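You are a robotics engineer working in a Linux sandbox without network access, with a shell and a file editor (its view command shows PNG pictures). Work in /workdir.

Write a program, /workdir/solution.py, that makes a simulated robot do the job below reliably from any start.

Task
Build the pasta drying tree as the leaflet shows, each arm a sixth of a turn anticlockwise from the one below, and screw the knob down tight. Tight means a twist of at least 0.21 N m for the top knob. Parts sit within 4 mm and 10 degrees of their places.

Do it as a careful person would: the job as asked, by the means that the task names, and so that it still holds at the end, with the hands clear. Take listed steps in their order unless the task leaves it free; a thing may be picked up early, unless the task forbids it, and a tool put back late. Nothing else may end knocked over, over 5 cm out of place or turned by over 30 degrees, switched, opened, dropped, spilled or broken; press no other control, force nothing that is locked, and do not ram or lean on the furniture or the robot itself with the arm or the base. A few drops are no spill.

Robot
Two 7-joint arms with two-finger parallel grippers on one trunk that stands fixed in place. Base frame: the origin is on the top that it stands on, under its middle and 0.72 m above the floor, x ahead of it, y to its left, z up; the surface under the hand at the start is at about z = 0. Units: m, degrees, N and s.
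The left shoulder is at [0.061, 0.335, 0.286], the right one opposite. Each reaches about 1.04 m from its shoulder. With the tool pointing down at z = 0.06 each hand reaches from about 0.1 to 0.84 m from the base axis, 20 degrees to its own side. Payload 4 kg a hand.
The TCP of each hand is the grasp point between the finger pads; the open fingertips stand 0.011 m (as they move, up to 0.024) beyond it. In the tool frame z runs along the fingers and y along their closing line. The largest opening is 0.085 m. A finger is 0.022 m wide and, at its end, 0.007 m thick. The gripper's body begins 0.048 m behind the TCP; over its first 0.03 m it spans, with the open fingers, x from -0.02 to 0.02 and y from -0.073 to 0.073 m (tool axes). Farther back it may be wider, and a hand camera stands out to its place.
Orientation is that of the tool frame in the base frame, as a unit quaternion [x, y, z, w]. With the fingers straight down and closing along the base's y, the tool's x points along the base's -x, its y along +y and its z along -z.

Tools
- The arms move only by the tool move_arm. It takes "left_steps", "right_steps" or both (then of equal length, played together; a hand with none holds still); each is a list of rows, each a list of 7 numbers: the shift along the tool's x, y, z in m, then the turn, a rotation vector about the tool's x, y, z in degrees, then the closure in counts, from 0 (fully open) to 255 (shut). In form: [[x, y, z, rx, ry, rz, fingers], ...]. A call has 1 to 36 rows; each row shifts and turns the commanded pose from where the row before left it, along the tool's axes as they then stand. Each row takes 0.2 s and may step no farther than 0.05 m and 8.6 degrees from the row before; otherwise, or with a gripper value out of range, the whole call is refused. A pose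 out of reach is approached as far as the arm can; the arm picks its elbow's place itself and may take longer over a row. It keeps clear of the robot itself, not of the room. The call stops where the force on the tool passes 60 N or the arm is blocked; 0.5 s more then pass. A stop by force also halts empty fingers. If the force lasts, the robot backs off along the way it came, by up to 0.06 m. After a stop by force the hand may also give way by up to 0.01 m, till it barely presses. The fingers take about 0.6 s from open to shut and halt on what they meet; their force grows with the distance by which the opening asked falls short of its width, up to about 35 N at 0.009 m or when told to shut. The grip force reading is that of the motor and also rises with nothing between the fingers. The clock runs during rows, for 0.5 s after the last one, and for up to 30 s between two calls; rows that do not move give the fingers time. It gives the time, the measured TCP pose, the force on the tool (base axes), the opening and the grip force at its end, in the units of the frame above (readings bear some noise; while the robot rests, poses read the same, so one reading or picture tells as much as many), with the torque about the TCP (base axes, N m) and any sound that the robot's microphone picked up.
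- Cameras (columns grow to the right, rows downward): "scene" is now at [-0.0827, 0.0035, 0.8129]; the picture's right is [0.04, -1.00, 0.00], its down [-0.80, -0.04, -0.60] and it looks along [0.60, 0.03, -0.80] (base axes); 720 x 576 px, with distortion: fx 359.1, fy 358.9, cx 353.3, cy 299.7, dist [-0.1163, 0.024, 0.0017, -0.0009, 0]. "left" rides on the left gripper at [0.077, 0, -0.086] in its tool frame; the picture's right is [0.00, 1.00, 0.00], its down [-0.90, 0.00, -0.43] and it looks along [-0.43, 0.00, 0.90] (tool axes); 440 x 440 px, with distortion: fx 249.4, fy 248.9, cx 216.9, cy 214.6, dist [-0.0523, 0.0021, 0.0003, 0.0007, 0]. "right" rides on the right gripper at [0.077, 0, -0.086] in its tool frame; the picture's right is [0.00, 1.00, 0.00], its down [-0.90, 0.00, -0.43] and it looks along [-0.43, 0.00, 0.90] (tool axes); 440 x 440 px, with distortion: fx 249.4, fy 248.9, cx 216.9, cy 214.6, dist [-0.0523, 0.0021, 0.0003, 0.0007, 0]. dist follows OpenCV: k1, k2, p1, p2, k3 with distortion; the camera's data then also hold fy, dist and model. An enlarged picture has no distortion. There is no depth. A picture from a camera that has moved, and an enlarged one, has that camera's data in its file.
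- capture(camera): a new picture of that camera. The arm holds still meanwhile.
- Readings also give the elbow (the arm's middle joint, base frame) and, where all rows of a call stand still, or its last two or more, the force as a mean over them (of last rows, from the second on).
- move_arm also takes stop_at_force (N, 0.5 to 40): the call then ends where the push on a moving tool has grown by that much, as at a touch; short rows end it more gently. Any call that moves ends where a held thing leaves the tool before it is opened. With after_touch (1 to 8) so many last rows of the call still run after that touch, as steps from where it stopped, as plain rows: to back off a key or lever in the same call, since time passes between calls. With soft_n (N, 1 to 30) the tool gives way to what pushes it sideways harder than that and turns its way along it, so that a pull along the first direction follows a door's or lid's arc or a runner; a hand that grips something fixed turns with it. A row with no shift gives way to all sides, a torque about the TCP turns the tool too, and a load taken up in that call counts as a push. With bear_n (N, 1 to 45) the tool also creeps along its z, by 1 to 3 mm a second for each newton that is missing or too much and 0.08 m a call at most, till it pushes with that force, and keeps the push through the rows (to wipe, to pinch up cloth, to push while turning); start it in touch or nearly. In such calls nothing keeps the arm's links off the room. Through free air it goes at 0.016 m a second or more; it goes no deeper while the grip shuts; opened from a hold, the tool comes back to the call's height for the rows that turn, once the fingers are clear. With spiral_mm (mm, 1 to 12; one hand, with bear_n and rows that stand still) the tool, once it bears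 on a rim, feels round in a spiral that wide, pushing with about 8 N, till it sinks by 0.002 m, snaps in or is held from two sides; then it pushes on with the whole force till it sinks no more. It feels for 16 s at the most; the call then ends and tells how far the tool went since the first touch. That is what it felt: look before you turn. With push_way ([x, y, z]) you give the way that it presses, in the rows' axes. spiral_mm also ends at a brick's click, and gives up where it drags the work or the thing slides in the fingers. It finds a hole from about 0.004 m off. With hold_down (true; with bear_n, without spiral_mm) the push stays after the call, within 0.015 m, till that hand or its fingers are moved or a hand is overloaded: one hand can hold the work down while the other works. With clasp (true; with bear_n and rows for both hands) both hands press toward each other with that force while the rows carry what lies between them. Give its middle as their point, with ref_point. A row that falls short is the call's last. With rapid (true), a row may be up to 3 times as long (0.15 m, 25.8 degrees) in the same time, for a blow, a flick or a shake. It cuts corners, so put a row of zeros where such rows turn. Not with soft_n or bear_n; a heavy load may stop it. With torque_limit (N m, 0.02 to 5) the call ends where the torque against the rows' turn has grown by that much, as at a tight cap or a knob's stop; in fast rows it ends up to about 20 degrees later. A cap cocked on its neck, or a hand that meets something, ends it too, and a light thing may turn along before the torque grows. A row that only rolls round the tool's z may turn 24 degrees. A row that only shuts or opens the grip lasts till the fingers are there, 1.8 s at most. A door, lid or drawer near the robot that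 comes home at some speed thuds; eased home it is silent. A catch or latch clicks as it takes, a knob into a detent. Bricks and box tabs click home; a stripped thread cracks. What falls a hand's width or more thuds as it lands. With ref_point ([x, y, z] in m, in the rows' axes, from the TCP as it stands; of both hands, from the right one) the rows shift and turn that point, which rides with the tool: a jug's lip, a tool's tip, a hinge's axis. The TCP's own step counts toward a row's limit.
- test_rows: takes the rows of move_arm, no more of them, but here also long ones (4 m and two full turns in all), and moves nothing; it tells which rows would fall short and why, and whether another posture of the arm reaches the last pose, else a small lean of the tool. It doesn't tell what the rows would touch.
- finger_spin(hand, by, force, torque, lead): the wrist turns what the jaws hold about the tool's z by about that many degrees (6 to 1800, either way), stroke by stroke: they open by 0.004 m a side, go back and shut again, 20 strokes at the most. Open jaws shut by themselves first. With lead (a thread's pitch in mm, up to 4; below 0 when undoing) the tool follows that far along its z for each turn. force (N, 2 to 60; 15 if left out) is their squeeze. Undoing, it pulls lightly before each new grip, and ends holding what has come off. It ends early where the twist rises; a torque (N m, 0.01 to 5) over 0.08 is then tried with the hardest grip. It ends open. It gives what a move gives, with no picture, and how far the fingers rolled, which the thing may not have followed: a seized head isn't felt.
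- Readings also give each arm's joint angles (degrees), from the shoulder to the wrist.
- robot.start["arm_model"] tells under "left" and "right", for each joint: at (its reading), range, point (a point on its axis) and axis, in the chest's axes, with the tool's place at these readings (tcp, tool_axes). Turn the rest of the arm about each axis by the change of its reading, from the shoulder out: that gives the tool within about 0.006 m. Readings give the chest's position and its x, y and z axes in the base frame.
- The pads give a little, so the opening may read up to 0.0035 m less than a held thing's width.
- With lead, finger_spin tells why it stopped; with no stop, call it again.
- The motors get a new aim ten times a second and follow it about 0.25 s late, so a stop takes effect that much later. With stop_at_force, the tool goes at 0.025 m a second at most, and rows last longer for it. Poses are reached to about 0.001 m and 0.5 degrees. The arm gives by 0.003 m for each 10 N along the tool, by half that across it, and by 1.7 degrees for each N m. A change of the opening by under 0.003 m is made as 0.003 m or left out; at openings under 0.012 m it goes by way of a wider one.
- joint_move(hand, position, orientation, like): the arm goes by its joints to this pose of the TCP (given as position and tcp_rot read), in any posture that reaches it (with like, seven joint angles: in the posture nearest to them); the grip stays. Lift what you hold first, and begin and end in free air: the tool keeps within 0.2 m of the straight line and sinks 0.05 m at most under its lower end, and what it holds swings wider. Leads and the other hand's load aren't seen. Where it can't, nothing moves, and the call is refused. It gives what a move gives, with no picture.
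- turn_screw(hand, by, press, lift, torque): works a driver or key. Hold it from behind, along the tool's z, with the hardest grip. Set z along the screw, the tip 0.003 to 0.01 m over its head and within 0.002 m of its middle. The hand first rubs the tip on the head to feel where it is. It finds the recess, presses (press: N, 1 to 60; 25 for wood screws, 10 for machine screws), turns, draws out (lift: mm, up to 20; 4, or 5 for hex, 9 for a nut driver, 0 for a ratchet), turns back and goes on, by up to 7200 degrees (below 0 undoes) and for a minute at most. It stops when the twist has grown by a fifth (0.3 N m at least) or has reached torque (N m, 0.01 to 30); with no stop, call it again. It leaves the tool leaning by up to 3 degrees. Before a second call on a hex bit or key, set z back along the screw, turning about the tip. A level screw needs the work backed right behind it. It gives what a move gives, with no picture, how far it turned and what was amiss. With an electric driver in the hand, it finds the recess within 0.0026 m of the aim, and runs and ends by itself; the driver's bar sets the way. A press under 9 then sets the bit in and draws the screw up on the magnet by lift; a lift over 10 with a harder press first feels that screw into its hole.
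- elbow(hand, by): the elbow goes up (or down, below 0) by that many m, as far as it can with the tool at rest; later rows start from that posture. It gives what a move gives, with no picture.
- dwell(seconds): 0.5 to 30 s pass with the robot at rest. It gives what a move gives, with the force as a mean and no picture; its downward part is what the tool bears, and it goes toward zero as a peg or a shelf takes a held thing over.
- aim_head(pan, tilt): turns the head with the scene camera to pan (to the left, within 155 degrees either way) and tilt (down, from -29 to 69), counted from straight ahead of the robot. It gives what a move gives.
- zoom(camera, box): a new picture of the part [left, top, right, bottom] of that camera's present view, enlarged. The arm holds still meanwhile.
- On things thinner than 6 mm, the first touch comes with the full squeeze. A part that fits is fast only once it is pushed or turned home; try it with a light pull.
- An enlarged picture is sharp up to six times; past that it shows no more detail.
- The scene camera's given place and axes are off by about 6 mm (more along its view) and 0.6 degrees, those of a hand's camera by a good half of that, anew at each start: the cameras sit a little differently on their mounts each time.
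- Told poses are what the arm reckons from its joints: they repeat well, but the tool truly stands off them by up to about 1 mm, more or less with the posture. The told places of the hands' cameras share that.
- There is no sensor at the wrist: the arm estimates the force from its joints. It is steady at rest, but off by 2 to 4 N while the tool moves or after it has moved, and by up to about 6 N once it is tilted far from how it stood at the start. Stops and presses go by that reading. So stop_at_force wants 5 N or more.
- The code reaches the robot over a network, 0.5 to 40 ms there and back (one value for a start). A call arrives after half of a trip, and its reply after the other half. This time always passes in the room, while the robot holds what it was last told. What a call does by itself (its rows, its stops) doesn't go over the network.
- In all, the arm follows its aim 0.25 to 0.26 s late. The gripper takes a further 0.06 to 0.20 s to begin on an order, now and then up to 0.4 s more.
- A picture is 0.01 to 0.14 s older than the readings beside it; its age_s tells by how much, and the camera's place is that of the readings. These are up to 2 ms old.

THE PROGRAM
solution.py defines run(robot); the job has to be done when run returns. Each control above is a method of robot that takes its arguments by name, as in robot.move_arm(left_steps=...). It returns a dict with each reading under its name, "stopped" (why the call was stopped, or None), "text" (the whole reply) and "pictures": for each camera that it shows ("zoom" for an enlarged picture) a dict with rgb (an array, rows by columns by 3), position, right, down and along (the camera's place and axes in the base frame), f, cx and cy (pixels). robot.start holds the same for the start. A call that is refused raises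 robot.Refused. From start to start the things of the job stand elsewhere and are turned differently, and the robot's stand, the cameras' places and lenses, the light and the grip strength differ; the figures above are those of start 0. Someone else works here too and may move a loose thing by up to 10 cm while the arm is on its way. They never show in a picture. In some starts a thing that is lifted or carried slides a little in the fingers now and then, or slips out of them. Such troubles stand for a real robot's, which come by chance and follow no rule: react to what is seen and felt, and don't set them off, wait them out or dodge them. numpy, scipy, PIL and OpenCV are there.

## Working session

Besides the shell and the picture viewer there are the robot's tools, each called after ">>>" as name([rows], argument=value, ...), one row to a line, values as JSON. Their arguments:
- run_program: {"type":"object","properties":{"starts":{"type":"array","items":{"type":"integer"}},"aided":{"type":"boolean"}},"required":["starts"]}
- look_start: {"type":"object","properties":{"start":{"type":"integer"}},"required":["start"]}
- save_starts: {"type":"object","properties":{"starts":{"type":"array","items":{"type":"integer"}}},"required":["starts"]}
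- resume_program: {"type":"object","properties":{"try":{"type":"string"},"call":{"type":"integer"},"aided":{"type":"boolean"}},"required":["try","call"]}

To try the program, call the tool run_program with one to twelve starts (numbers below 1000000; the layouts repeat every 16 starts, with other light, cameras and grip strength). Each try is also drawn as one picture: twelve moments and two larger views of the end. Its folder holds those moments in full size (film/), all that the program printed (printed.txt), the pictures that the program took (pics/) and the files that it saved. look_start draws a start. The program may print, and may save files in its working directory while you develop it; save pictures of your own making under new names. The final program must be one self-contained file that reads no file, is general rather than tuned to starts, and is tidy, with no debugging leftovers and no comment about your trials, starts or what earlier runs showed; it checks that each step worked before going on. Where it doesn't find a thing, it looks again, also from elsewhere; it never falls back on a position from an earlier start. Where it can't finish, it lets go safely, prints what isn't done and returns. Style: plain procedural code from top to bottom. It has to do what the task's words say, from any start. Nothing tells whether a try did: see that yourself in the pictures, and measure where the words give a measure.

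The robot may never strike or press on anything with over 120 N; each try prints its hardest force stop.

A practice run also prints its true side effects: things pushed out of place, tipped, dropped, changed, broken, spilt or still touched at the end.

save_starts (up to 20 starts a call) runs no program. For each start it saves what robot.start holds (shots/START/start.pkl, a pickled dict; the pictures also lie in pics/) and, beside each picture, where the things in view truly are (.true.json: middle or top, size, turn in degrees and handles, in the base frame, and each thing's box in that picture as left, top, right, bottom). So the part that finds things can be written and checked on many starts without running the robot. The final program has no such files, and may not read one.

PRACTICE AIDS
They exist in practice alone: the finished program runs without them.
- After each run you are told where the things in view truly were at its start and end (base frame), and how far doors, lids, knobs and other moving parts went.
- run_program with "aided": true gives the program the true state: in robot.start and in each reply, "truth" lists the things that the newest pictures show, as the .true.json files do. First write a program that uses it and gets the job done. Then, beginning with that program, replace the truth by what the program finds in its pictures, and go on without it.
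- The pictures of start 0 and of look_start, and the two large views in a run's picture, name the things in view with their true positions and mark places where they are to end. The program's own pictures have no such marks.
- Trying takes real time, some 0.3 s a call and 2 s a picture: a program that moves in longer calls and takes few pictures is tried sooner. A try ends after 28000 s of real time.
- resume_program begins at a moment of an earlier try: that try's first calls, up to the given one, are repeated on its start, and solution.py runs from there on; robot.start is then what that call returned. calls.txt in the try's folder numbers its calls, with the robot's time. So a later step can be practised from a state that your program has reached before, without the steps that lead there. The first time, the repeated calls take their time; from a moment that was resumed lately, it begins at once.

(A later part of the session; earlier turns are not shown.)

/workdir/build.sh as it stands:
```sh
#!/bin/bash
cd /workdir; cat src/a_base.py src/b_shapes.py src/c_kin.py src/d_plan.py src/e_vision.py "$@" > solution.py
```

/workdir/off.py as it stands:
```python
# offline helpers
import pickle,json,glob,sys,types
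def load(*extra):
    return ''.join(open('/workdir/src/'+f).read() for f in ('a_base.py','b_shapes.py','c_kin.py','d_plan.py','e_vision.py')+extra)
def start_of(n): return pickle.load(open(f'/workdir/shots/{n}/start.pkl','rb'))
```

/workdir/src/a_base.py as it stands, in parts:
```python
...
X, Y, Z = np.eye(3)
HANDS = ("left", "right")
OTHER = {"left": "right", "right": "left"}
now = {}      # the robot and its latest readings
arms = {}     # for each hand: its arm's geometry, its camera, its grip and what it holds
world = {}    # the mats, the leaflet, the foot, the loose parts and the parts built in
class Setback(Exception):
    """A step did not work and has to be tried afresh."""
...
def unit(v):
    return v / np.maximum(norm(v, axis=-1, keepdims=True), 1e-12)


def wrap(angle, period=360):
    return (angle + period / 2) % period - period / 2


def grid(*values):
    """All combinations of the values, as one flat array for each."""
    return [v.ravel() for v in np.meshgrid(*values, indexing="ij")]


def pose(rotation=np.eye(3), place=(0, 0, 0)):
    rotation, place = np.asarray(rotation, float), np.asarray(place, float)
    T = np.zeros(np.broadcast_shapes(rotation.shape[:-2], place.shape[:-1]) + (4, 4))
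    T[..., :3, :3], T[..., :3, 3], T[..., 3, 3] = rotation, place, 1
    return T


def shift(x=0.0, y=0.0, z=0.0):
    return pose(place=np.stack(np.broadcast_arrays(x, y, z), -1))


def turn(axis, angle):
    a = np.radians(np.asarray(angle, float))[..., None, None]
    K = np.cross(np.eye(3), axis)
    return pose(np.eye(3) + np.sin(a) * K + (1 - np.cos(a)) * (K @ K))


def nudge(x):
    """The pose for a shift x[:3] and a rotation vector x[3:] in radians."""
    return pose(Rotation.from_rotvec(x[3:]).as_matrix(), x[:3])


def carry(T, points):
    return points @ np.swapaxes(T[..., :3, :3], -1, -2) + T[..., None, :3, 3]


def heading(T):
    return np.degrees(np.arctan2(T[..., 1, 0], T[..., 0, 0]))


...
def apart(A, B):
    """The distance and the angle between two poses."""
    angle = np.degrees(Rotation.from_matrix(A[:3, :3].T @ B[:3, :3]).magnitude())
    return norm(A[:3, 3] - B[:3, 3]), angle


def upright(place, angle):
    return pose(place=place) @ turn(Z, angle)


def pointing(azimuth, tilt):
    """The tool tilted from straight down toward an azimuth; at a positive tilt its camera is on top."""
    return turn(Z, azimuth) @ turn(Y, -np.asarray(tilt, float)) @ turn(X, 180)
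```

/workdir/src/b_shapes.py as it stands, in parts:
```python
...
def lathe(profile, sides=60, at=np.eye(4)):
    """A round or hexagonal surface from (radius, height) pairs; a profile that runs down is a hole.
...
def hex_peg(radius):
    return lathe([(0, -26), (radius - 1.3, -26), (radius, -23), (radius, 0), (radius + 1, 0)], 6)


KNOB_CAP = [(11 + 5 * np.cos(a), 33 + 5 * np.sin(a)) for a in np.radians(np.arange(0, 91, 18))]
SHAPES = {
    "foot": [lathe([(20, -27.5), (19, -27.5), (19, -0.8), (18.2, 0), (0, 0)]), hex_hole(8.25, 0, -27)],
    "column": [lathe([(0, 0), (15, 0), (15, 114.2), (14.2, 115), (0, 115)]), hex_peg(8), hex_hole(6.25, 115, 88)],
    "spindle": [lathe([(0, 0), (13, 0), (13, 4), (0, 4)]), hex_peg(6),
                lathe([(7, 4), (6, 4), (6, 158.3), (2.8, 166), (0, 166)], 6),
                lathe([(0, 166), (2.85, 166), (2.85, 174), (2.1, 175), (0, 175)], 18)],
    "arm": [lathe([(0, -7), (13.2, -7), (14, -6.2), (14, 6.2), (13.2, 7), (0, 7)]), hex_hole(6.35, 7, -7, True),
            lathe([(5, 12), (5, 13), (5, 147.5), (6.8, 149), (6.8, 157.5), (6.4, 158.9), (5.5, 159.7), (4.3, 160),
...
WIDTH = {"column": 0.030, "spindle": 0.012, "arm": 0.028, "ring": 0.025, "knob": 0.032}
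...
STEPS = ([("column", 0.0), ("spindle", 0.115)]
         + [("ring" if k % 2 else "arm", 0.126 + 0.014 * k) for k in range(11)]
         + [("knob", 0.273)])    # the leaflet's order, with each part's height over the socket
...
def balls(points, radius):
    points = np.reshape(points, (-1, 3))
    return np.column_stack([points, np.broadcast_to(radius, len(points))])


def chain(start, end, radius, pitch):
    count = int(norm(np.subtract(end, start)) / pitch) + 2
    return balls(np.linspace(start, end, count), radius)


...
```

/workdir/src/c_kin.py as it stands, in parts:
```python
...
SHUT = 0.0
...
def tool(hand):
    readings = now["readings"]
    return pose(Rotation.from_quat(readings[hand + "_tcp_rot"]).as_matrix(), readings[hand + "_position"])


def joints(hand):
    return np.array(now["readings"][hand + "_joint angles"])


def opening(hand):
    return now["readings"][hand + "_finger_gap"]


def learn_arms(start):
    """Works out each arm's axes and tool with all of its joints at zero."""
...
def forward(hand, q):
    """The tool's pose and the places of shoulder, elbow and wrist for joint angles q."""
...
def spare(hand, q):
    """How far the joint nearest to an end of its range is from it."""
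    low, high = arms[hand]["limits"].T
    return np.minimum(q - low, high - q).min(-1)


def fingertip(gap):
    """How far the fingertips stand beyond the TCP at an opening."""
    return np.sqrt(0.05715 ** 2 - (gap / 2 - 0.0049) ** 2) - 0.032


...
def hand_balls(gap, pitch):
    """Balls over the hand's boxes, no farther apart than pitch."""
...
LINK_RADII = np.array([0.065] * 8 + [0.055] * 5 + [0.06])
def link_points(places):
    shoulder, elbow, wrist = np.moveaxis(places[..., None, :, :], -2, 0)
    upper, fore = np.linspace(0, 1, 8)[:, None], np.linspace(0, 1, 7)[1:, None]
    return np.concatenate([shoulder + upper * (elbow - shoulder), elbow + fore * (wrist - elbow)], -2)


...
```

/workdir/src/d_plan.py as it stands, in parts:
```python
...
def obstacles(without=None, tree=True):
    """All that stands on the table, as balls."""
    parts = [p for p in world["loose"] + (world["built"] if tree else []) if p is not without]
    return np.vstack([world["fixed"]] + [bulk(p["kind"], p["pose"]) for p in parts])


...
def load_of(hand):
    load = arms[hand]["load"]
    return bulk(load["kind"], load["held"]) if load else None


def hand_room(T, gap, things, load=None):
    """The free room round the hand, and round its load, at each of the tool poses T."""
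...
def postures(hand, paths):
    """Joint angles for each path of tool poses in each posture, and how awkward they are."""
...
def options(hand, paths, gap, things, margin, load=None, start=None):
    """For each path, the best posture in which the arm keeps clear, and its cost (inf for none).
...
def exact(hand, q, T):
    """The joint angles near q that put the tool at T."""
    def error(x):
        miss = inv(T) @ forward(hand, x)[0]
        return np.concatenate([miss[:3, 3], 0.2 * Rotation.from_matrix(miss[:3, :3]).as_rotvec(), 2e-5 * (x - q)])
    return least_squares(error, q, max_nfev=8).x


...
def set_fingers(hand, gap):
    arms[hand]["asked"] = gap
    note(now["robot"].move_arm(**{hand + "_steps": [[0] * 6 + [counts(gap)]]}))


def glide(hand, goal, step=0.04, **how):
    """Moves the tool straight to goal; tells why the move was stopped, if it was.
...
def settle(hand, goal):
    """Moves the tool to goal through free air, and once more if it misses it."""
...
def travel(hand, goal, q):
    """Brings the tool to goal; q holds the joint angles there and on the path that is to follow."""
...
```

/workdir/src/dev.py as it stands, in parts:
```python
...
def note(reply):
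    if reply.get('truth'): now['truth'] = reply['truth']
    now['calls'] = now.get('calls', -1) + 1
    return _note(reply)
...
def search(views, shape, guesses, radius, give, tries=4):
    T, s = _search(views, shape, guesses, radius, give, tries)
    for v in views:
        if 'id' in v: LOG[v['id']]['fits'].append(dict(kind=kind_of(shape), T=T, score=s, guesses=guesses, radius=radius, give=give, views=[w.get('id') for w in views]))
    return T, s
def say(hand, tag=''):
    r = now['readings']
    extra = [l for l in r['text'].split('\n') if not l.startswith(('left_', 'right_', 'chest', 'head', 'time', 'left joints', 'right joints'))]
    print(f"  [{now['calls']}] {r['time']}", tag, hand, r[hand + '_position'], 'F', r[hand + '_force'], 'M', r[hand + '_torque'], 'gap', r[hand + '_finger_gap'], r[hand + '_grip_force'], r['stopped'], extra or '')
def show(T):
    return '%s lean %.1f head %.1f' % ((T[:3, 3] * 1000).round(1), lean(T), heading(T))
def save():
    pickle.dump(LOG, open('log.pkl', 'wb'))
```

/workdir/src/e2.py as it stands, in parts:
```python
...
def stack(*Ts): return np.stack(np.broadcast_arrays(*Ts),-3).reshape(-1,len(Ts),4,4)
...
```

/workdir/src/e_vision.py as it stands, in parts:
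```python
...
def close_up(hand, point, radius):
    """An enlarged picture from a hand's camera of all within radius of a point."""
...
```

View /workdir/start0/pics/000_left.png

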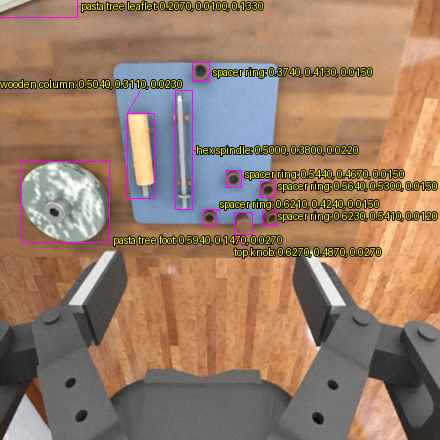

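```bash
cd /workdir && cat > src/g_job.py <<'E'
# ---------------------------------------------------------------- gripping

ROD = turn(Y, 90)
FLIP = turn(X, 180)
ALL_ROUND = np.arange(0, 360, 15)
SIDEWAYS = (-105, -90, -75, 75, 90, 105)
# A grip: its width; the sections that it may close on; its azimuths (None for any) and tilts from the
# section's axis; where the section's middle lies on the pads, across them and back from their tips.
FITTING_GRIP = {    # these let the camera see part and seat together and keep the hand clear of the tree
    "column": (0.030, shift(z=[0.058, 0.05, 0.066]), None, (-78, -66, -88, -55), 0, 0.008),
    "spindle": (0.013, shift(z=[0.062, 0.05, 0.075]), np.arange(0, 360, 30), (-78, -66, -88, -55), 0, 0.008),
    "arm": (0.028, [np.eye(4), FLIP], (0, 180, 10, -10, 170, 190, 20, -20, 160, 200), (52,), -0.0045, 0.0055),
    "ring": (0.025, [np.eye(4), FLIP], None, (52,), -0.0066, 0.0036),
    "knob": (0.032, shift(z=[0.029]), None, (0,), 0, 0.007),
}
CARRYING_GRIP = {    # these leave room for the other hand's fitting grip
    "column": (0.030, shift(z=[0.1, 0.015]), None, SIDEWAYS, 0, 0.008),
    "spindle": (0.013, shift(z=[0.11, 0.14]), np.arange(0, 360, 30), SIDEWAYS, 0, 0.006),
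    "arm": (0.010, ROD @ shift(z=[0.1, 0.085, 0.125, 0.06]), None, SIDEWAYS, 0, 0.0048),
    "ring": (0.025, [np.eye(4)], None, (0, 180, 20, -20, 160, -160, 90, -90, 60, -60, 120, -120), 0, 0.005),
    "knob": (0.032, shift(z=[0.006, 0.03]), None, (180, 0, 160, -160, 90, -90, 65, -65, 115, -115), 0, 0.007),
}
SLACKS = (0.016, 0.009)    # how much wider than a part the fingers come up to it
BACK = shift(z=-0.08)      # from here the camera looks at a part before the hand moves in
FREE = (0.006, 0.006, 15, 25)


def paths_of(*poses):
    return np.stack(np.broadcast_arrays(*poses), -3).reshape(-1, len(poses), 4, 4)


def grips(grip, part):
    """The tool poses of a grip in the part's frame, each with a cost that grows down the grip's lists."""
    width, sections, azimuths, tilts, across, back = grip
    poses, costs = [], []
    for k, section in enumerate(sections):
        up = (part @ section)[2]
        turns = np.degrees(np.arctan2(up[1], up[0])) + ALL_ROUND if azimuths is None else np.array(azimuths)
        azimuth, rank = grid(turns, np.arange(len(tilts)))
        poses.append(section @ pointing(azimuth, np.array(tilts)[rank]) @ shift(-across, 0, back - fingertip(width)))
        costs.append(0.3 * k * (len(sections) > 2) + 0.15 * rank)
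    return np.concatenate(poses), np.concatenate(costs)


def regrip(grip, part, wanted):
    """The grip's tool pose, for the part where it is now, that is most like the pose wanted."""
    kind_of_turn = grip[2]
    poses = grips((*grip[:2], np.arange(0, 360, 1) if kind_of_turn is None else kind_of_turn, *grip[3:]), part)[0]
    tools = part @ poses
    unlike = norm((tools - wanted)[:, :3, :3], axis=(1, 2)) + 10 * norm((tools - wanted)[:, :3, 3], axis=1)
    return tools[unlike.argmin()]


def next_seat():
    """The pose in which the next part ends, but for its turn about the axis."""
    return world["built"][0]["pose"] @ shift(z=STEPS[len(world["built"]) - 1][1])


def spindle_tip():
    return world["built"][0]["pose"][2, 3] + 0.290


def right_way_up(kind, held):
    """Rings and arms are alike on both faces; the face toward the hand is taken as their top."""
    return held @ FLIP if kind in ("ring", "arm") and held[2, 2] > 0 else held


def fitting_path(kind, held, goal):
    """The tool's poses for fitting a part: looking at the seat, over it, half way, seated, drawn back."""
    seated = goal @ inv(held)
    if kind in ("column", "spindle"):
        rise, aside = 0.03, shift(z=0.008)
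    else:
        rise = spindle_tip() - goal[..., 2, 3] + (0.004 if kind == "knob" else 0.011)
        ahead = unit(seated[..., :3, 0] * [1, 1, 0])
        side = goal[..., :3, 1] if kind == "arm" else np.cross(Z, ahead)
        side = side * np.where((side * ahead).sum(-1, keepdims=True) < 0, -1, 1)
        aside = pose(place=0.008 * Z - 0.035 * ahead - (0 if kind == "knob" else 0.024) * side)
    over = shift(z=rise) @ seated
    return paths_of(aside @ over, over, shift(z=rise / 2) @ seated, seated, seated @ shift(z=-0.07))


def plan_fitting(hand, kind, held, things, start=None):
    """The cheapest way for a hand to fit a part held like this: cost, goal and joint angles."""
    held = right_way_up(kind, held)
    spins = ALL_ROUND if kind in ("ring", "knob") else np.arange(0, 360, 60)
    lower_arms = [p for p in world["built"] if p["kind"] == "arm"]
    if kind == "arm" and lower_arms:
        spins = np.array([heading(lower_arms[-1]["pose"]) + 60 - heading(next_seat())])
    goals = next_seat() @ turn(Z, spins)
    q, cost = options(hand, fitting_path(kind, held, goals), WIDTH[kind] + SLACKS[1], things, 0.001, start=start)
    return cost.min(), goals[cost.argmin()], q[cost.argmin()]


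def fits_from(kind, held):
    """Whether a part sits in the fingers nearly enough as the fitting grip has it."""
    T = inv(right_way_up(kind, held))
    tilt = np.degrees(np.arctan2(T[2, 0], -T[2, 2]))
    if abs(T[2, 1]) > 0.2:
        return False
    if kind in ("column", "spindle"):
        return -95 < tilt < -45 and 0.035 < T[2, 3] < 0.1
    if kind == "knob":
        return abs(tilt) < 6 and norm(held[:2, 3]) < 0.005
    return 46 < tilt < 75 and norm(held[:3, 3] - [-0.005, 0, 0.02]) < 0.009


def onward_costs(hand, kind, poses, things):
    """For tool poses in a part's frame, the cost of fitting the part with that grip."""
    known, costs = {}, []
    for T in poses:
        held = right_way_up(kind, inv(T))
        key = tuple(np.round(inv(held)[2] if kind in ("ring", "knob") else held.ravel(), 3))
        if key not in known:
            known[key] = plan_fitting(hand, kind, held, things)[0]
        costs.append(known[key])
    return np.array(costs)


def plan_pick(part, grip, slack):
    """The cheapest way to pick a part up with a grip: cost, hand, tool pose and joint angles."""
    kind, things = part["kind"], obstacles(part)
    poses, extra = grips(grip, part["pose"])
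    tools = part["pose"] @ poses
    usable = (tools[:, 2, 2] < -0.5) & (abs(tools[:, 2, 1]) < 0.27)
    usable[usable] = hand_room(tools[usable], grip[0], things[:0]) > 0
    poses, tools, extra = poses[usable], tools[usable], extra[usable] + 25 * tools[usable, 2, 1] ** 2
    best = (np.inf,)
    for hand in HANDS if usable.any() else ():
        q, cost = options(hand, paths_of(tools @ BACK, tools, shift(z=0.09) @ tools), grip[0] + slack, things,
                          0.0005, start=joints(hand))
        cost += extra
        some = np.argsort(cost)[:min(np.isfinite(cost).sum(), 8)]
        if grip is FITTING_GRIP[kind]:
            cost[some] += onward_costs(hand, kind, poses[some], things)
        elif (hand == "left") != (kind == "ring"):
            cost[some] += 3
        for i in some:
            if cost[i] < best[0]:
                best = (cost[i], hand, tools[i], q[i])
    return best


def close_on(hand, kind, part, grip, target):
    """Moves the open hand in on a part and shuts it."""
    settle(hand, target @ shift(z=-0.025))
    glide(hand, target, stop_at_force=10)
    if apart(tool(hand), target)[0] > 0.004:
        glide(hand, target @ BACK)
        raise Setback(f"the fingers ran into something at the {kind}")
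    set_fingers(hand, SHUT)
    if not max(grip[0] - 0.009, 0.005) < opening(hand) < grip[0] + 0.004:
        set_fingers(hand, grip[0] + SLACKS[0])
        glide(hand, target @ BACK)
        raise Setback(f"the fingers did not close on the {kind}")
    arms[hand]["load"] = dict(kind=kind, held=inv(tool(hand)) @ part)


def check_load(hand, view=None):
    """Measures how the part sits in the fingers; raises Setback if it has gone."""
    load = arms[hand]["load"]
    kind, expected = load["kind"], tool(hand) @ load["held"]
    if opening(hand) < 0.004:
        arms[hand]["load"] = None
        raise Setback(f"the {kind} has slipped out of the fingers")
    pads = tool(hand) @ shift(z=0.018)
    view = view or close_up(hand, (pads[:3, 3] + expected[:3, 3]) / 2, 0.05)
    spins = (0, -12, 12, 25) if kind in ("column", "spindle") else (0,)
    found, score = search([view], SHAPES[kind], expected @ turn(Z, spins), 0.004, FREE)
    if score < 0.55:
        swung = pads @ turn(Y, np.arange(-40, 41, 8)) @ inv(pads) @ expected
        found, score = max((found, score), search([view], SHAPES[kind], swung, 0.02, FREE), key=lambda f: f[1])
    if score > 0.35:
        load["held"] = inv(tool(hand)) @ found
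    return score


def pick(kind):
    """Picks up a part of this kind, if it can with the grip that fits it; tells by which hand."""
    parts = sorted((p for p in world["loose"] if p["kind"] == kind),
                   key=lambda p: (p.get("misses", 0), norm(p["pose"][:2, 3] - next_seat()[:2, 3])))
    choices = [(part, grip, slack) for slack in SLACKS for part in parts
               for grip in (FITTING_GRIP[kind], CARRYING_GRIP[kind])[kind == "arm":]]
    plans = ((choice, plan_pick(*choice)) for choice in choices)
    choice, plan = next(((c, p) for c, p in plans if p[0] < 25), (None, None))
    if not plan:
        raise Setback(f"no {kind} is within reach")
    (part, grip, slack), (_, hand, target, q) = choice, plan
    part["misses"] = part.get("misses", 0) + 1
    set_fingers(hand, grip[0] + slack)
    travel(hand, target @ BACK, q)
    before = part["pose"]
    look_again(hand, part)
    target = regrip(grip, part["pose"], pose(place=(part["pose"] - before)[:3, 3]) @ target)
    close_on(hand, kind, part["pose"], grip, target)
    world["loose"] = [p for p in world["loose"] if p is not part]
    settle(hand, shift(z=0.09) @ tool(hand))
    check_load(hand)
    return hand


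def plan_meeting(giver, grip):
    """Where the other hand can take the giver's part: cost, both tool poses and both sets of joint angles."""
    taker, load = OTHER[giver], arms[giver]["load"]
    kind, holding = load["kind"], inv(load["held"])
    poses, extra = grips(grip, tool(giver) @ load["held"])
    shell = hand_balls(opening(giver) + SLACKS[1], 0.004)
    room = hand_room(shift(z=1) @ poses, grip[0] + SLACKS[1], balls(carry(shift(z=1) @ holding, shell[:, :3]), shell[:, 3]))
    poses, extra = poses[room > 0.003], (extra + 100 * np.maximum(0.02 - room, 0))[room > 0.003]
    if grip is FITTING_GRIP[kind]:
        extra += onward_costs(taker, kind, poses, obstacles())
    poses, extra = poses[np.isfinite(extra)], extra[np.isfinite(extra)]
    if not len(poses):
        return (np.inf,)
    random = np.random.default_rng(0)
    count = 3000
    which = random.integers(len(poses), size=count)
    places = world["middle"] * [1, 1, 0] + random.uniform([-0.1, -0.4, 0.14], [0.15, 0.4, 0.4], (count, 3))
    parts = pose(Rotation.random(count, random_state=0).as_matrix(), places)
    gives, takes = parts @ holding, parts @ poses[which]
    paths = {giver: paths_of(gives, gives @ BACK), taker: paths_of(takes @ BACK, takes)}
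    cost = extra[which] + 4 * places[:, 2] + 1.5 * (gives[:, 2, 2] + takes[:, 2, 2])
    some = np.flatnonzero((gives[:, 2, 2] < 0.3) & (takes[:, 2, 2] < 0.3))
    for hand in HANDS:
        q, awkward = postures(hand, paths[hand][some])
        cost[some] += (awkward + abs(q[:, :, 0] - joints(hand)).max(-1) / 70).min(1)
        some = some[np.isfinite(cost[some])]
    things = obstacles()
    for i in some[np.argsort(cost[some])][:80]:
        give, clear = options(giver, paths[giver][[i]], opening(giver), things, 0.04, load_of(giver), joints(giver))
        if np.isfinite(clear[0]):
            links = balls(link_points(forward(giver, give[0, 0])[1]), LINK_RADII)
            take, clear = options(taker, paths[taker][[i]], grip[0], np.vstack([things, links]), 0.04, None, joints(taker))
            if np.isfinite(clear[0]):
                return cost[i], gives[i], takes[i], give[0], take[0]
    return (np.inf,)


def hand_over(giver):
    """Passes a part to the other hand, if it can into the grip that fits it; tells that hand."""
    taker, kind = OTHER[giver], arms[giver]["load"]["kind"]
    grip = FITTING_GRIP[kind]
    plan = plan_meeting(giver, grip)
    if np.isinf(plan[0]):
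        grip = CARRYING_GRIP[kind]
        plan = plan_meeting(giver, grip)
    if np.isinf(plan[0]):
        raise Setback(f"the hands can't meet to pass the {kind}")
    _, gives, takes, giver_joints, taker_joints = plan
    wanted = inv(gives) @ takes
    travel(giver, gives, giver_joints)
    set_fingers(taker, grip[0] + SLACKS[0])
    travel(taker, tool(giver) @ wanted @ BACK, taker_joints)
    check_load(giver)
    part = dict(kind=kind, pose=tool(giver) @ arms[giver]["load"]["held"])
    look_again(taker, part)
    close_on(taker, kind, part["pose"], grip, regrip(grip, part["pose"], tool(giver) @ wanted))
    let_go(giver)
    check_load(taker)
    return taker


def let_go(hand, slack=SLACKS[0]):
    set_fingers(hand, opening(hand) + slack)
    arms[hand]["load"] = None
    glide(hand, tool(hand) @ shift(z=-0.07), step=0.02)


# ---------------------------------------------------------------- fitting

def sight_seat(hand, kind, goal):
    """Sees the held part and its seat in one picture; gives the goal as corrected by it."""
    below, held = world["built"][-1], tool(hand) @ arms[hand]["load"]["held"]
    if kind in ("column", "spindle"):
        view = close_up(hand, held[:3, 3] - 0.012 * Z, 0.042)
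        seen, score = search([view], SHAPES[below["kind"]], below["pose"][None], 0.005, (0.003, 0.0015, 0.7, 4))
        mouth = carry(seen, np.array([[0, 0, 0.115 * (kind == "spindle")]]))[0]
    else:
        spindle = world["built"][2]["pose"]
        view = close_up(hand, (held[:3, 3] + carry(spindle, 0.165 * Z[None])[0]) / 2, 0.045)
        seen, score = search([view], SHAPES["tip"], spindle[None], 0.012, (0.004, 0.0007, 0.5, 3))
        mouth = carry(seen, 0.17 * Z[None])[0]
    if min(score, check_load(hand, view)) < 0.35:
        raise Setback(f"the {kind} and its seat can't be made out")
    return upright([*mouth[:2], goal[2, 3]], heading(goal) + wrap(heading(seen) - heading(goal), 60) / 2)


def lower(hand, goal, heights):
    """Lowers the held part to each height over its goal in turn; tells how high it came to rest."""
    held = arms[hand]["load"]["held"]
    for height in heights:
        if glide(hand, shift(z=height) @ goal @ inv(held), step=0.005, stop_at_force=9):
            break
    return (tool(hand) @ held)[2, 3] - goal[2, 3]


def fit_part(hand, goal, q):
    load = arms[hand]["load"]
    kind = load["kind"]
    load["held"] = right_way_up(kind, load["held"])
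    travel(hand, fitting_path(kind, load["held"], goal)[0, 0], q)
    aim = sight_seat(hand, kind, goal)
    path = fitting_path(kind, load["held"], aim)[0]
    settle(hand, path[1])
    rise = path[1, 2, 3] - path[3, 2, 3]
    rest = lower(hand, aim, [max(rise - 0.03, 0), -0.002])
    say(hand, 'rest %.1f' % (rest * 1000))
    return aim, rest
E
python - <<'E'
s=open('/workdir/src/b_shapes.py').read()
a=s.index('    "spindle": [lathe'); b=s.index('    "arm": [lathe')
s=s[:a]+'''    "spindle": [lathe([(0, 0), (13, 0), (13, 4), (0, 4)]), hex_peg(6), spindle_shaft(4), THREAD],
    "tip": [spindle_shaft(145), THREAD],
'''+s[b:]
s=s.replace('''KNOB_CAP = [''','''def spindle_shaft(start):
    return lathe([(6, start - 1), (6, start), (6, 158.3), (2.8, 166), (0, 166)], 6)


THREAD = lathe([(0, 166), (2.85, 166), (2.85, 174), (2.1, 175), (0, 175)], 18)
KNOB_CAP = [''')
open('/workdir/src/b_shapes.py','w').write(s)
E
cat > src/e4.py <<'E'
def look_again(hand, part):
    v=close_up(hand,part['pose'][:3,3]+(0.04*part['pose'][:3,0] if part['kind']=='arm' and not arms[OTHER[hand]]['load'] else 0),0.07 if part['kind']=='arm' and not arms[OTHER[hand]]['load'] else 0.035)
    T,s=search([v],SHAPES[part['kind']],part['pose'][None],0.006,FREE); print('look',part['kind'],show(inv(part['pose'])@T),round(s,2)); part['pose']=T
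_check_load=check_load
def check_load(hand,view=None):
    b=arms[hand]['load']['held']; s=_check_load(hand,view); print('held',hand,show(inv(b)@arms[hand]['load']['held']),round(s,2),opening(hand)); return s
def setup(robot):
    now['robot']=robot; note(robot.start); learn_arms(robot.start)
    robot.start['pictures']=pickle.load(open('/workdir/shots/0/start.pkl','rb'))['pictures']
    world.update(mats=[upright((.501,.405,0),0),upright((.536,-.191,0),-3)],middle=np.array([.5,.1,0]),loose=[],built=[])
    lf=[chain(*carry(upright((.207,.01,0),13),np.array([[x,-.2,z],[x,.2,z]])),0.025,0.03) for x,z in zip(np.linspace(.09,-.06,9),np.linspace(.01,.25,9))]
    world['fixed']=np.vstack(lf+[chain((0.06,y,0),(0.06,y,0.3),0.06,0.05) for y in (-.33,.33)]+[chain((0,0,0),(-.08,0,.85),0.06,0.05)]+[balls([(x,y,.018) for y in ys for x in xs],.007) for xs,ys in (((.52,.463),(.292,.327)),((.55,.437),(.369,.389)))])
    arms['left']['mount']=nudge(np.array([.0042,.0023,-.0043,*np.radians([-.06,-.06,-.04])]))
    arms['right']['mount']=nudge(np.array([-.0008,.0014,.0026,*np.radians([.1,.03,-.03])]))
    foot=upright((.5937,.147,.0533),99.85)
    world['built']=[dict(kind='foot',pose=foot),dict(kind='column',pose=foot),dict(kind='spindle',pose=foot@shift(z=.115))]
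    for x,y,z,a in ((.599,-.334,.007,1),(.515,-.255,.015,-3),(.551,-.214,.015,177),(.52,-.169,.015,-3),(.556,-.128,.015,177),(.525,-.083,.015,-3)):
        world['loose'].append(dict(kind='arm',pose=upright((x,y,z),a)@shift(x=-.073)))
    for x,y in ((.564,.53),(.621,.424),(.374,.413),(.544,.467)): world['loose'].append(dict(kind='ring',pose=shift(x,y,.015)))
    world['loose'].append(dict(kind='ring',pose=shift(.623,.541,.012)@turn(X,-30)))
    world['loose'].append(dict(kind='knob',pose=shift(.627,.487,.008)))
    for h in HANDS: arms[h]['asked']=opening(h)
def one():
    kind=STEPS[len(world['built'])-1][0]; t=time.process_time()
    hand=pick(kind); say(hand,'picked')
    for _ in range(3):
        held=arms[hand]['load']['held']
        cost,goal,q=plan_fitting(hand,kind,held,obstacles(),joints(hand)) if fits_from(kind,held) else (np.inf,0,0)
        if np.isfinite(cost): break
        hand=hand_over(hand); say(hand,'took')
    aim,rest=fit_part(hand,goal,q); print('aim',show(inv(goal)@aim))
    if kind!='knob':
        let_go(hand,SLACKS[1])
        v=close_up(hand,goal[:3,3],0.04); T,s=search([v],SHAPES[kind],goal[None],0.004,FREE); print('placed',show(inv(goal)@T),round(s,2),'cpu',round(time.process_time()-t,1),'calls',now['calls'])
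        world['built'].append(dict(kind=kind,pose=goal))
def run(robot):
  try:
    setup(robot)
    for i in range(4): one()
  finally: save()
E
./build.sh src/g_job.py src/dev.py src/e4.py
cat > fake.py <<'E'
# kinematic stand-in for the robot, for planning checks
class Fake:
    class Refused(Exception): pass
    def __init__(s,start):
        s.start=start; s.r={k:v for k,v in start.items() if k not in('pictures',)}; s.r['text']=''; s.r['stopped']=None; s.n=0; s.warn=[]
    def put(s,h,q,T):
        s.r=dict(s.r); s.r[h+'_joint angles']=list(q); s.r[h+'_position']=T[:3,3].round(4).tolist(); s.r[h+'_tcp_rot']=Rotation.from_matrix(T[:3,:3]).as_quat().tolist()
    def joint_move(s,hand,position,orientation,like):
        s.r['time']+=round(abs(np.array(like)-joints(hand)).max()/20+.6,1)
        s.put(hand,like,pose(Rotation.from_quat(orientation).as_matrix(),position)); return s.r
    def move_arm(s,left_steps=None,right_steps=None,**how):
        h,rows=('left',left_steps) if left_steps else ('right',right_steps)
        T=tool(h); q=joints(h)
        for r in rows: T=T@nudge(np.array([*r[:3],*np.radians(r[3:6])]))
        q=exact(h,q,T)
        if spare(h,q)<3: print('   !!! limit',h,q.round())
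        s.put(h,q,T); s.r['time']+=round(.5+.2*len(rows),1)
        g=(1-rows[-1][6]/255)*.085
        s.r[h+'_finger_gap']=max(g,s.width) if g<.001 else g
        return s.r
E
cat > tmp/t2.py <<'E'
import sys; sys.path.insert(0,'/workdir')
from off import *
exec(load('g_job.py','dev.py','e4.py')); exec(open('/workdir/fake.py').read())
robot=Fake(start_of(0)); setup(robot)
look_again=lambda h,p:None; check_load=lambda h,v=None:1; sight_seat=lambda h,k,g:g; close_up=lambda *a:None; search=lambda v,s,g,*a:(g[0],1)
_c=close_on
def close_on(hand,kind,part,grip,target): robot.width=grip[0]; _c(hand,kind,part,grip,target); print('  grip',hand,kind,show(part),'tool z',target[:3,2].round(2),joints(hand).round())
for i in range(12): one()
E
python tmp/t2.py
```

```text
  grip right arm [452.1 -79.2  15. ] lean 0.0 head -3.0 tool z [ 0.  0. -1.] [ 16.  51. -19.  83.  19.  49. 136.]
  [6] 6.0 picked right [0.552, -0.0844, 0.1253] F [0.0, 0.0, 0.0] M [0.0, 0.0, 0.0] gap 0.01 0.0 None ['']
  grip left arm [ 590.7 -131.8  167.2] lean 43.4 head -53.2 tool z [ 0.72 -0.03 -0.7 ] [ 58.  44.   2.  83.  61.  41. -40.]
  [15] 21.199999999999996 took left [0.5786, -0.1352, 0.1821] F [0.0, 0.0, 0.0] M [0.0, 0.0, 0.0] gap 0.028 0.1 None ['']
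  [21] 39.099999999999994 rest -2.0 left [0.5876, 0.1576, 0.1925] F [0.0, 0.0, 0.0] M [0.0, 0.0, 0.0] gap 0.028 0.1 None ['']
aim [0. 0. 0.] lean 0.0 head -0.0
placed [0. 0. 0.] lean 0.0 head -0.0 1 cpu 1.1 calls 23
  grip left ring [621. 424.  15.] lean 0.0 head 0.0 tool z [ 0.39  0.68 -0.62] [  32.   58.   24.  106.   76.   32. -152.]
  [31] 53.400000000000006 picked left [0.6147, 0.4132, 0.1231] F [0.0, 0.0, 0.0] M [0.0, 0.0, 0.0] gap 0.025 0.1 None ['']
  [36] 65.7 rest -2.0 left [0.5823, 0.1418, 0.2094] F [0.0, 0.0, 0.0] M [0.0, 0.0, 0.0] gap 0.025 0.1 None ['']
aim [0. 0. 0.] lean 0.0 head 0.0
placed [0. 0. 0.] lean 0.0 head 0.0 1 cpu 0.5 calls 38
  grip right arm [ 628.9 -131.8   15. ] lean 0.0 head 177.0 tool z [ 0.  0. -1.] [ 11.  48. -20.  92.  21.  44. 137.]
  [44] 74.9 picked right [0.529, -0.1266, 0.1253] F [0.0, 0.0, 0.0] M [0.0, 0.0, 0.0] gap 0.01 0.0 None ['']
  grip left arm [521.9 373.1 337.2] lean 58.1 head -95.1 tool z [ 0.27 -0.27 -0.93] [ 19.  14.  50.  90. 147. -76.  -1.]
  [59] 103.90000000000002 took left [0.5133, 0.3755, 0.3545] F [0.0, 0.0, 0.0] M [0.0, 0.0, 0.0] gap 0.028 0.1 None ['']
  [65] 122.10000000000004 rest -2.0 left [0.5844, 0.1549, 0.2205] F [0.0, 0.0, 0.0] M [0.0, 0.0, 0.0] gap 0.028 0.1 None ['']
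aim [0. 0. 0.] lean 0.0 head -0.0
placed [0. 0. 0.] lean 0.0 head -0.0 1 cpu 1.5 calls 67
  grip left ring [544. 467.  15.] lean 0.0 head 0.0 tool z [ 0.56 -0.56 -0.62] [-36.  56.  15. 108.  98. -66. -19.]
  [73] 131.0 picked left [0.5351, 0.4759, 0.1231] F [0.0, 0.0, 0.0] M [0.0, 0.0, 0.0] gap 0.025 0.1 None ['']
  [77] 141.50000000000003 rest -2.0 left [0.5915, 0.1594, 0.2374] F [0.0, 0.0, 0.0] M [0.0, 0.0, 0.0] gap 0.025 0.1 None ['']
aim [0. 0. 0.] lean 0.0 head 0.0
placed [0. 0. 0.] lean 0.0 head 0.0 1 cpu 0.3 calls 79
  grip right arm [ 447.1 -165.2   15. ] lean 0.0 head -3.0 tool z [ 0.  0. -1.] [  6.  48. -20.  92.  21.  44. 142.]
  [85] 151.9 picked right [0.547, -0.1704, 0.1253] F [0.0, 0.0, 0.0] M [0.0, 0.0, 0.0] gap 0.01 0.0 None ['']
  grip left arm [ 495.5 -154.7  366. ] lean 24.4 head -122.6 tool z [-0.05 -0.59 -0.81] [ 33.  32.  -0.  59. 147. -72. -85.]
  [94] 167.59999999999997 took left [0.4941, -0.1466, 0.3836] F [0.0, 0.0, 0.0] M [0.0, 0.0, 0.0] gap 0.028 0.1 None ['']
  [100] 186.39999999999998 rest -2.0 left [0.5859, 0.1377, 0.2485] F [0.0, 0.0, 0.0] M [0.0, 0.0, 0.0] gap 0.028 0.1 None ['']
aim [0. 0. 0.] lean 0.0 head 0.0
placed [0. 0. 0.] lean 0.0 head 0.0 1 cpu 0.9 calls 102
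  grip left ring [374. 413.  15.] lean 0.0 head 0.0 tool z [-0.2   0.76 -0.62] [  38.   56.   22.  113.   29.   51. -152.]
  [109] 196.99999999999994 picked left [0.3772, 0.4009, 0.1231] F [0.0, 0.0, 0.0] M [0.0, 0.0, 0.0] gap 0.025 0.1 None ['']
  [115] 209.89999999999992 rest -2.0 left [0.5841, 0.139, 0.2654] F [0.0, 0.0, 0.0] M [0.0, 0.0, 0.0] gap 0.025 0.1 None ['']
aim [-0. -0.  0.] lean 0.0 head 0.0
placed [-0. -0.  0.] lean 0.0 head 0.0 1 cpu 0.8 calls 117
  grip right arm [ 623.9 -217.8   15. ] lean 0.0 head 177.0 tool z [ 0.  0. -1.] [ 14.  43.   0.  99.  -0.  38. -17.]
  [123] 219.4999999999999 picked right [0.524, -0.2126, 0.1253] F [0.0, 0.0, 0.0] M [0.0, 0.0, 0.0] gap 0.01 0.0 None ['']
  grip left arm [ 454.5 -266.2  164.2] lean 93.3 head -59.1 tool z [-0.14 -0.56 -0.82] [  33.   51.  -20.   66.  -19.   48. -100.]
  [133] 234.49999999999986 took left [0.4587, -0.2523, 0.1771] F [0.0, 0.0, 0.0] M [0.0, 0.0, 0.0] gap 0.028 0.1 None ['']
  [139] 249.69999999999987 rest -2.0 left [0.5937, 0.1591, 0.2765] F [0.0, 0.0, 0.0] M [0.0, 0.0, 0.0] gap 0.028 0.1 None ['']
aim [0. 0. 0.] lean 0.0 head -0.0
placed [0. 0. 0.] lean 0.0 head -0.0 1 cpu 0.7 calls 141
  grip left ring [564. 530.  15.] lean 0.0 head 0.0 tool z [ 0.39 -0.68 -0.62] [-50.  63.  -2.  80. 129. -69. -38.]
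  [148] 260.99999999999983 picked left [0.5577, 0.5408, 0.1231] F [0.0, 0.0, 0.0] M [0.0, 0.0, 0.0] gap 0.025 0.1 None ['']
  [153] 269.7999999999998 rest -2.0 left [0.5915, 0.1593, 0.2934] F [0.0, 0.0, 0.0] M [0.0, 0.0, 0.0] gap 0.025 0.1 None ['']
aim [0. 0. 0.] lean 0.0 head 0.0
placed [0. 0. 0.] lean 0.0 head 0.0 1 cpu 0.4 calls 155
  grip right arm [ 442.1 -251.2   15. ] lean 0.0 head -3.0 tool z [-0. -0. -1.] [  9.  44.   0.  98.  -0.  39. -11.]
  [162] 280.6999999999997 picked right [0.542, -0.2564, 0.1253] F [0.0, 0.0, 0.0] M [0.0, 0.0, 0.0] gap 0.01 0.0 None ['']
  grip left arm [463.4 190.9 141.5] lean 57.5 head 68.1 tool z [-0.15 -0.95 -0.28] [-34.  60. -20.  98. -46.  75. -10.]
  [179] 310.5999999999997 took left [0.4679, 0.2098, 0.1427] F [0.0, 0.0, 0.0] M [0.0, 0.0, 0.0] gap 0.028 0.1 None ['']
  [187] 327.8999999999996 rest -2.0 left [0.5844, 0.1548, 0.3045] F [0.0, 0.0, 0.0] M [0.0, 0.0, 0.0] gap 0.028 0.1 None ['']
aim [0. 0. 0.] lean 0.0 head 0.0
placed [0. 0. 0.] lean 0.0 head 0.0 1 cpu 2.0 calls 189
  grip left ring [623. 541.  12.] lean 30.0 head 0.0 tool z [ 0.    0.37 -0.93] [ -19.   55.  -17.   78. -134.  -54.   69.]
  [196] 339.99999999999955 picked left [0.623, 0.5393, 0.124] F [0.0, 0.0, 0.0] M [0.0, 0.0, 0.0] gap 0.025 0.1 None ['']
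  [201] 347.69999999999953 rest -2.0 left [0.5814, 0.1449, 0.3215] F [0.0, 0.0, 0.0] M [0.0, 0.0, 0.0] gap 0.025 0.1 None ['']
aim [0. 0. 0.] lean 0.0 head -0.0
placed [0. 0. 0.] lean 0.0 head -0.0 1 cpu 0.4 calls 203Traceback (most recent call last):
  File "/workdir/tmp/t2.py", line 8, in <module>
    for i in range(12): one()
                        ~~~^^
  File "<string>", line 1106, in one
  File "<string>", line 930, in pick
Setback: no arm is within reach
```

```bash
cd /workdir && python - <<'E'
s=open('src/g_job.py').read()
a=s.index('# A grip: its width'); b=s.index('SLACKS = ')
s=s[:a]+'''HEX_ROUND = np.arange(0, 360, 30)
PEG_IN_VIEW = (-78, -66, -88, -55)
# A grip: its width; the sections that it may close on; its azimuths (None for any) and tilts from the
# section's axis; where the section's middle lies on the pads, across them and back from their tips.
# A part's first grip is the one to fit it with: the camera sees part and seat together and the hand
# stays clear of the tree. The others serve to pick it up and pass it to the other hand.
GRIPS = {
    "column": [(0.030, shift(z=[0.058, 0.05, 0.066]), None, PEG_IN_VIEW, 0, 0.008),
               (0.030, shift(z=[0.1, 0.015]), None, SIDEWAYS, 0, 0.008)],
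    "spindle": [(0.013, shift(z=[0.062, 0.05, 0.075]), HEX_ROUND, PEG_IN_VIEW, 0, 0.008),
                (0.013, shift(z=[0.11, 0.09, 0.14]), HEX_ROUND, SIDEWAYS, 0, 0.006)],
    "arm": [(0.028, [np.eye(4), FLIP], (0, 180, 10, -10, 170, 190, 20, -20, 160, 200), (52,), -0.0066, 0.0036),
            (0.010, ROD @ shift(z=[0.1, 0.085, 0.125, 0.06]), None, SIDEWAYS, 0, 0.0048),
            (0.028, shift(z=[0.004]), (0, 180, 20, -20, 160, 200), (0,), 0, 0.0022)],
    "ring": [(0.025, [np.eye(4), FLIP], None, (52,), -0.0066, 0.0036),
             (0.025, [np.eye(4)], None, (0, 180, 20, -20, 160, -160, 90, -90, 60, -60, 120, -120), 0, 0.005),
             (0.025, shift(z=[0.004]), None, (0,), 0, 0.0022)],
    "knob": [(0.032, shift(z=[0.029]), None, (0,), 0, 0.007),
             (0.032, shift(z=[0.03]), None, (90, -90, 65, -65, 115, -115), 0, 0.007),
             (0.025, shift(z=[0.006]), None, (180, 160, -160, 90, -90, 115, -115), 0, 0.007)],
}
'''+s[b:]
s=s.replace("if grip is FITTING_GRIP[kind]:","if grip is GRIPS[kind][0]:")
s=s.replace('''    choices = [(part, grip, slack) for slack in SLACKS for part in parts
               for grip in (FITTING_GRIP[kind], CARRYING_GRIP[kind])[kind == "arm":]]
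''','''    choices = [(part, grip, slack) for part in parts for grip in GRIPS[kind] for slack in SLACKS]
''')
s=s.replace('''    grip = FITTING_GRIP[kind]
    plan = plan_meeting(giver, grip)
    if np.isinf(plan[0]):
        grip = CARRYING_GRIP[kind]
        plan = plan_meeting(giver, grip)
    if np.isinf(plan[0]):
        raise''','''    for grip in GRIPS[kind]:
        plan = plan_meeting(giver, grip)
        if np.isfinite(plan[0]):
            break
    else:
        raise''')
open('src/g_job.py','w').write(s)
E
./build.sh src/g_job.py src/dev.py src/e4.py; python tmp/t2.py | grep grip | cut -c1-130
```

```text
  grip right arm [452.1 -79.2  15. ] lean 0.0 head -3.0 tool z [-0.73  0.31 -0.62] [  2.  76. -31.  56.  -4.  92. 137.]
  grip left ring [621. 424.  15.] lean 0.0 head 0.0 tool z [ 0.39  0.68 -0.62] [  32.   58.   24.  106.   76.   32. -152.]
  grip right arm [ 628.9 -131.8   15. ] lean 0.0 head 177.0 tool z [ 0.  0. -1.] [ 11.  48. -20.  92.  21.  44. 137.]
  grip left arm [521.9 373.1 337.2] lean 58.1 head -95.1 tool z [ 0.27 -0.27 -0.93] [ 20.  14.  51.  90. 147. -76.  -1.]
  grip left ring [544. 467.  15.] lean 0.0 head 0.0 tool z [ 0.56 -0.56 -0.62] [-36.  56.  15. 108.  98. -66. -19.]
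  grip right arm [ 447.1 -165.2   15. ] lean 0.0 head -3.0 tool z [ 0.  0. -1.] [  6.  48. -20.  92.  21.  44. 142.]
  grip left arm [ 495.5 -154.7  366. ] lean 24.4 head -122.6 tool z [-0.05 -0.59 -0.81] [ 33.  32.  -0.  59. 147. -73. -86.]
  grip left ring [374. 413.  15.] lean 0.0 head 0.0 tool z [-0.2   0.76 -0.62] [  38.   56.   22.  113.   29.   51. -152.]
  grip left arm [ 623.9 -217.8   15. ] lean 0.0 head 177.0 tool z [ 0.77 -0.18 -0.62] [  49.   66.  -16.   75.  103.   44. -123.]
  grip left ring [564. 530.  15.] lean 0.0 head 0.0 tool z [ 0.39 -0.68 -0.62] [-50.  63.  -2.  80. 129. -69. -38.]
  grip right arm [ 442.1 -251.2   15. ] lean 0.0 head -3.0 tool z [-0. -0. -1.] [  9.  44.   0.  98.  -0.  39. -11.]
  grip left arm [463.4 190.9 141.5] lean 57.5 head 68.1 tool z [-0.15 -0.95 -0.28] [-34.  60. -20.  97. -46.  76. -11.]
  grip left ring [623. 541.  12.] lean 30.0 head 0.0 tool z [ 0.    0.37 -0.93] [ -19.   55.  -17.   78. -134.  -54.   69.]
  grip right arm [ 526.  -335.3    7. ] lean 0.0 head 1.0 tool z [ 0. -0. -1.] [ -1.  42.   0. 102.  -0.  36.   2.]
  grip left arm [ 627.3 -196.   152.9] lean 55.4 head 35.0 tool z [ 0.72 -0.13 -0.68] [  38.   46.  -21.   66. -116.  -47.   80.]
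  grip right arm [ 575.1 -288.   202. ] lean 105.5 head -144.8 tool z [ 0.12  0.91 -0.4 ] [ -40.   52.  -21.   84.  132.  -77. -13Traceback (most recent call last):
  File "/workdir/tmp/t2.py", line 8, in <module>
    for i in range(12): one()
                        ~~~^^
  File "<string>", line 1109, in one
  File "<string>", line 934, in pick
Setback: no knob is within reach
```

```bash
cd /workdir && python - <<'E'
s=open('src/g_job.py').read()
s=s.replace('"knob": [(0.032, shift(z=[0.029]), None, (0,), 0, 0.007),','"knob": [(0.032, shift(z=[0.017, 0.029]), None, (0,), 0, 0.007),')
s=s.replace("seated, seated @ shift(z=-0.07))","seated, seated @ shift(z=-0.035 if kind == \"knob\" else -0.07))")
s=s.replace("costs.append(0.3 * k * (len(sections) > 2) + 0.15 * rank)","costs.append(0.2 * k + 0.15 * rank)")
open('src/g_job.py','w').write(s)
E
./build.sh src/g_job.py src/dev.py src/e4.py; python tmp/t2.py | tail -5 | cut -c1-150
```

```text
placed [0. 0. 0.] lean 0.0 head -0.0 1 cpu 5.5 calls 219
  grip left knob [627. 487.   8.] lean 0.0 head 0.0 tool z [-0. -0. -1.] [-16.  53.   0.  74.  -0.  53.  76.]
  [225] 382.59999999999945 picked left [0.627, 0.487, 0.1321] F [0.0, 0.0, 0.0] M [0.0, 0.0, 0.0] gap 0.032 0.1 None ['']
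  [232] 395.59999999999945 rest -2.0 left [0.5937, 0.147, 0.3584] F [0.0, 0.0, 0.0] M [0.0, 0.0, 0.0] gap 0.032 0.1 None ['']
aim [0. 0. 0.] lean 0.0 head -0.0
```

>>> resume_program(try="008_start0", call=71, aided=true)

```text
start 0: the program crashed; ended at 180 s after 63 calls; force stops 0; side effects: pt arm4 is still touched; picture: runs/010_start0/film.png
truly, at the start (base frame, m): pasta tree foot middle [0.594, 0.147, 0.027], turned 100.0 degrees; wooden column middle [0.504, 0.311, 0.023], turned 90.0 degrees; hex spindle middle [0.5, 0.38, 0.022], turned 90.0 degrees; drying arm middle [0.599, -0.334, 0.007], turned 1.0 degrees; spacer ring middle [0.623, 0.541, 0.012], turned -74.0 degrees; drying arm middle [0.515, -0.255, 0.015], turned -3.0 degrees; spacer ring middle [0.564, 0.53, 0.015], turned 104.0 degrees; drying arm middle [0.551, -0.214, 0.015], turned 177.0 degrees; spacer ring middle [0.621, 0.424, 0.015], turned 35.0 degrees; drying arm middle [0.52, -0.169, 0.015], turned -3.0 degrees; spacer ring middle [0.374, 0.413, 0.015], turned 180.0 degrees; drying arm middle [0.556, -0.128, 0.015], turned 177.0 degrees; spacer ring middle [0.544, 0.467, 0.015], turned -136.0 degrees; drying arm middle [0.525, -0.083, 0.015], turned -3.0 degrees; top knob middle [0.627, 0.487, 0.027], turned 71.0 degrees; pasta tree leaflet middle [0.207, 0.01, 0.133], turned 103.0 degrees
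truly, at the end (base frame, m): pasta tree foot middle [0.594, 0.147, 0.027], turned 100.0 degrees; wooden column middle [0.594, 0.147, 0.098], turned -141.0 degrees; hex spindle middle [0.594, 0.147, 0.243], turned -140.0 degrees; drying arm middle [0.599, -0.334, 0.007], turned 1.0 degrees; spacer ring middle [0.623, 0.541, 0.012], turned -74.0 degrees; drying arm middle [0.515, -0.255, 0.015], turned -3.0 degrees; spacer ring middle [0.564, 0.53, 0.015], turned 104.0 degrees; drying arm middle [0.551, -0.214, 0.015], turned 177.0 degrees; spacer ring middle [0.595, 0.147, 0.194], turned 21.0 degrees; drying arm middle [0.52, -0.169, 0.015], turned -3.0 degrees; spacer ring middle [0.374, 0.413, 0.015], turned 180.0 degrees; drying arm middle [0.582, -0.334, 0.438], turned -98.0 degrees; spacer ring middle [0.544, 0.467, 0.015], turned -136.0 degrees; drying arm middle [0.607, 0.075, 0.175], turned -80.0 degrees; top knob middle [0.627, 0.487, 0.027], turned 71.0 degrees; pasta tree leaflet middle [0.207, 0.01, 0.133], turned 103.0 degrees
[-1.5, 1.1, 0.3] M [-0.04, -0.3, 0.02] gap 0.0232 35.2 None 
aim [ 0.9 -0.5  0. ] lean 0.0 head 0.4
placed [ 1.5 -0.2  0.2] lean 4.2 head 7.2 0.66 cpu 0.8 calls 39
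look arm [1.2 1.4 1.6] lean 0.5 head -0.7 0.85
held right [ 0.9  1.5 -0.4] lean 0.0 head 0.0 0.76 0.0099
  [49] 161.6 picked right [0.5272, -0.1277, 0.1273] F [1.0, 1.5, -0.5] M [-0.06, 0.18, -0.07] gap 0.0099 35.0 None 
held right [-1.7  0.2  0.8] lean 0.0 head -0.1 0.74 0.0099
look arm [-1.2 -0.6 -1.2] lean 0.4 head -0.2 0.85
held left [ 0.   0.1 -0.5] lean 0.3 head 0.1 0.79 0.0275
  [61] 175.7 took left [0.4866, -0.2197, 0.3007] F [-1.0, 0.5, -1.7] M [-0.31, -0.1, 0.14] gap 0.0275 34.7 None 
Traceback (most recent call last):
  File "solution.py", line 530, in swing
    reply = note(now["robot"].joint_move(hand=hand, position=places[-1].tolist(), like=b.tolist(),
                 ~~~~~~~~~~~~~~~~~~~~~~~^^^^^^^^^^^^^^^^^^^^^^^^^^^^^^^^^^^^^^^^^^^^^^^^^^^^^^^^^^
Refused: it found no way there; nothing moved

During handling of the above exception, another exception occurred:

Traceback (most recent call last):
  File "solution.py", line 1123, in run
    for i in range(4): one()
                       ~~~^^
  File "solution.py", line 1115, in one
    aim,rest=fit_part(hand,goal,q); print('aim',show(inv(goal)@aim))
             ~~~~~~~~^^^^^^^^^^^^^
  File "solution.py", line 1047, in fit_part
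    travel(hand, fitting_path(kind, load["held"], goal)[0, 0], q)
    ~~~~~~^^^^^^^^^^^^^^^^^^^^^^^^^^^^^^^^^^^^^^^^^^^^^^^^^^^^^^^
  File "solution.py", line 574, in travel
    swing(hand, a, b)
    ~~~~~^^^^^^^^^^^^
  File "solution.py", line 526, in swing
    swing(hand, (a + b) / 2, b)
    ~~~~~^^^^^^^^^^^^^^^^^^^^^^
  File "solution.py", line 533, in swing
    raise Setback(f"a move was refused ({refusal})")
<run_path>.Setback: a move was refused (it found no way there; nothing moved)
```

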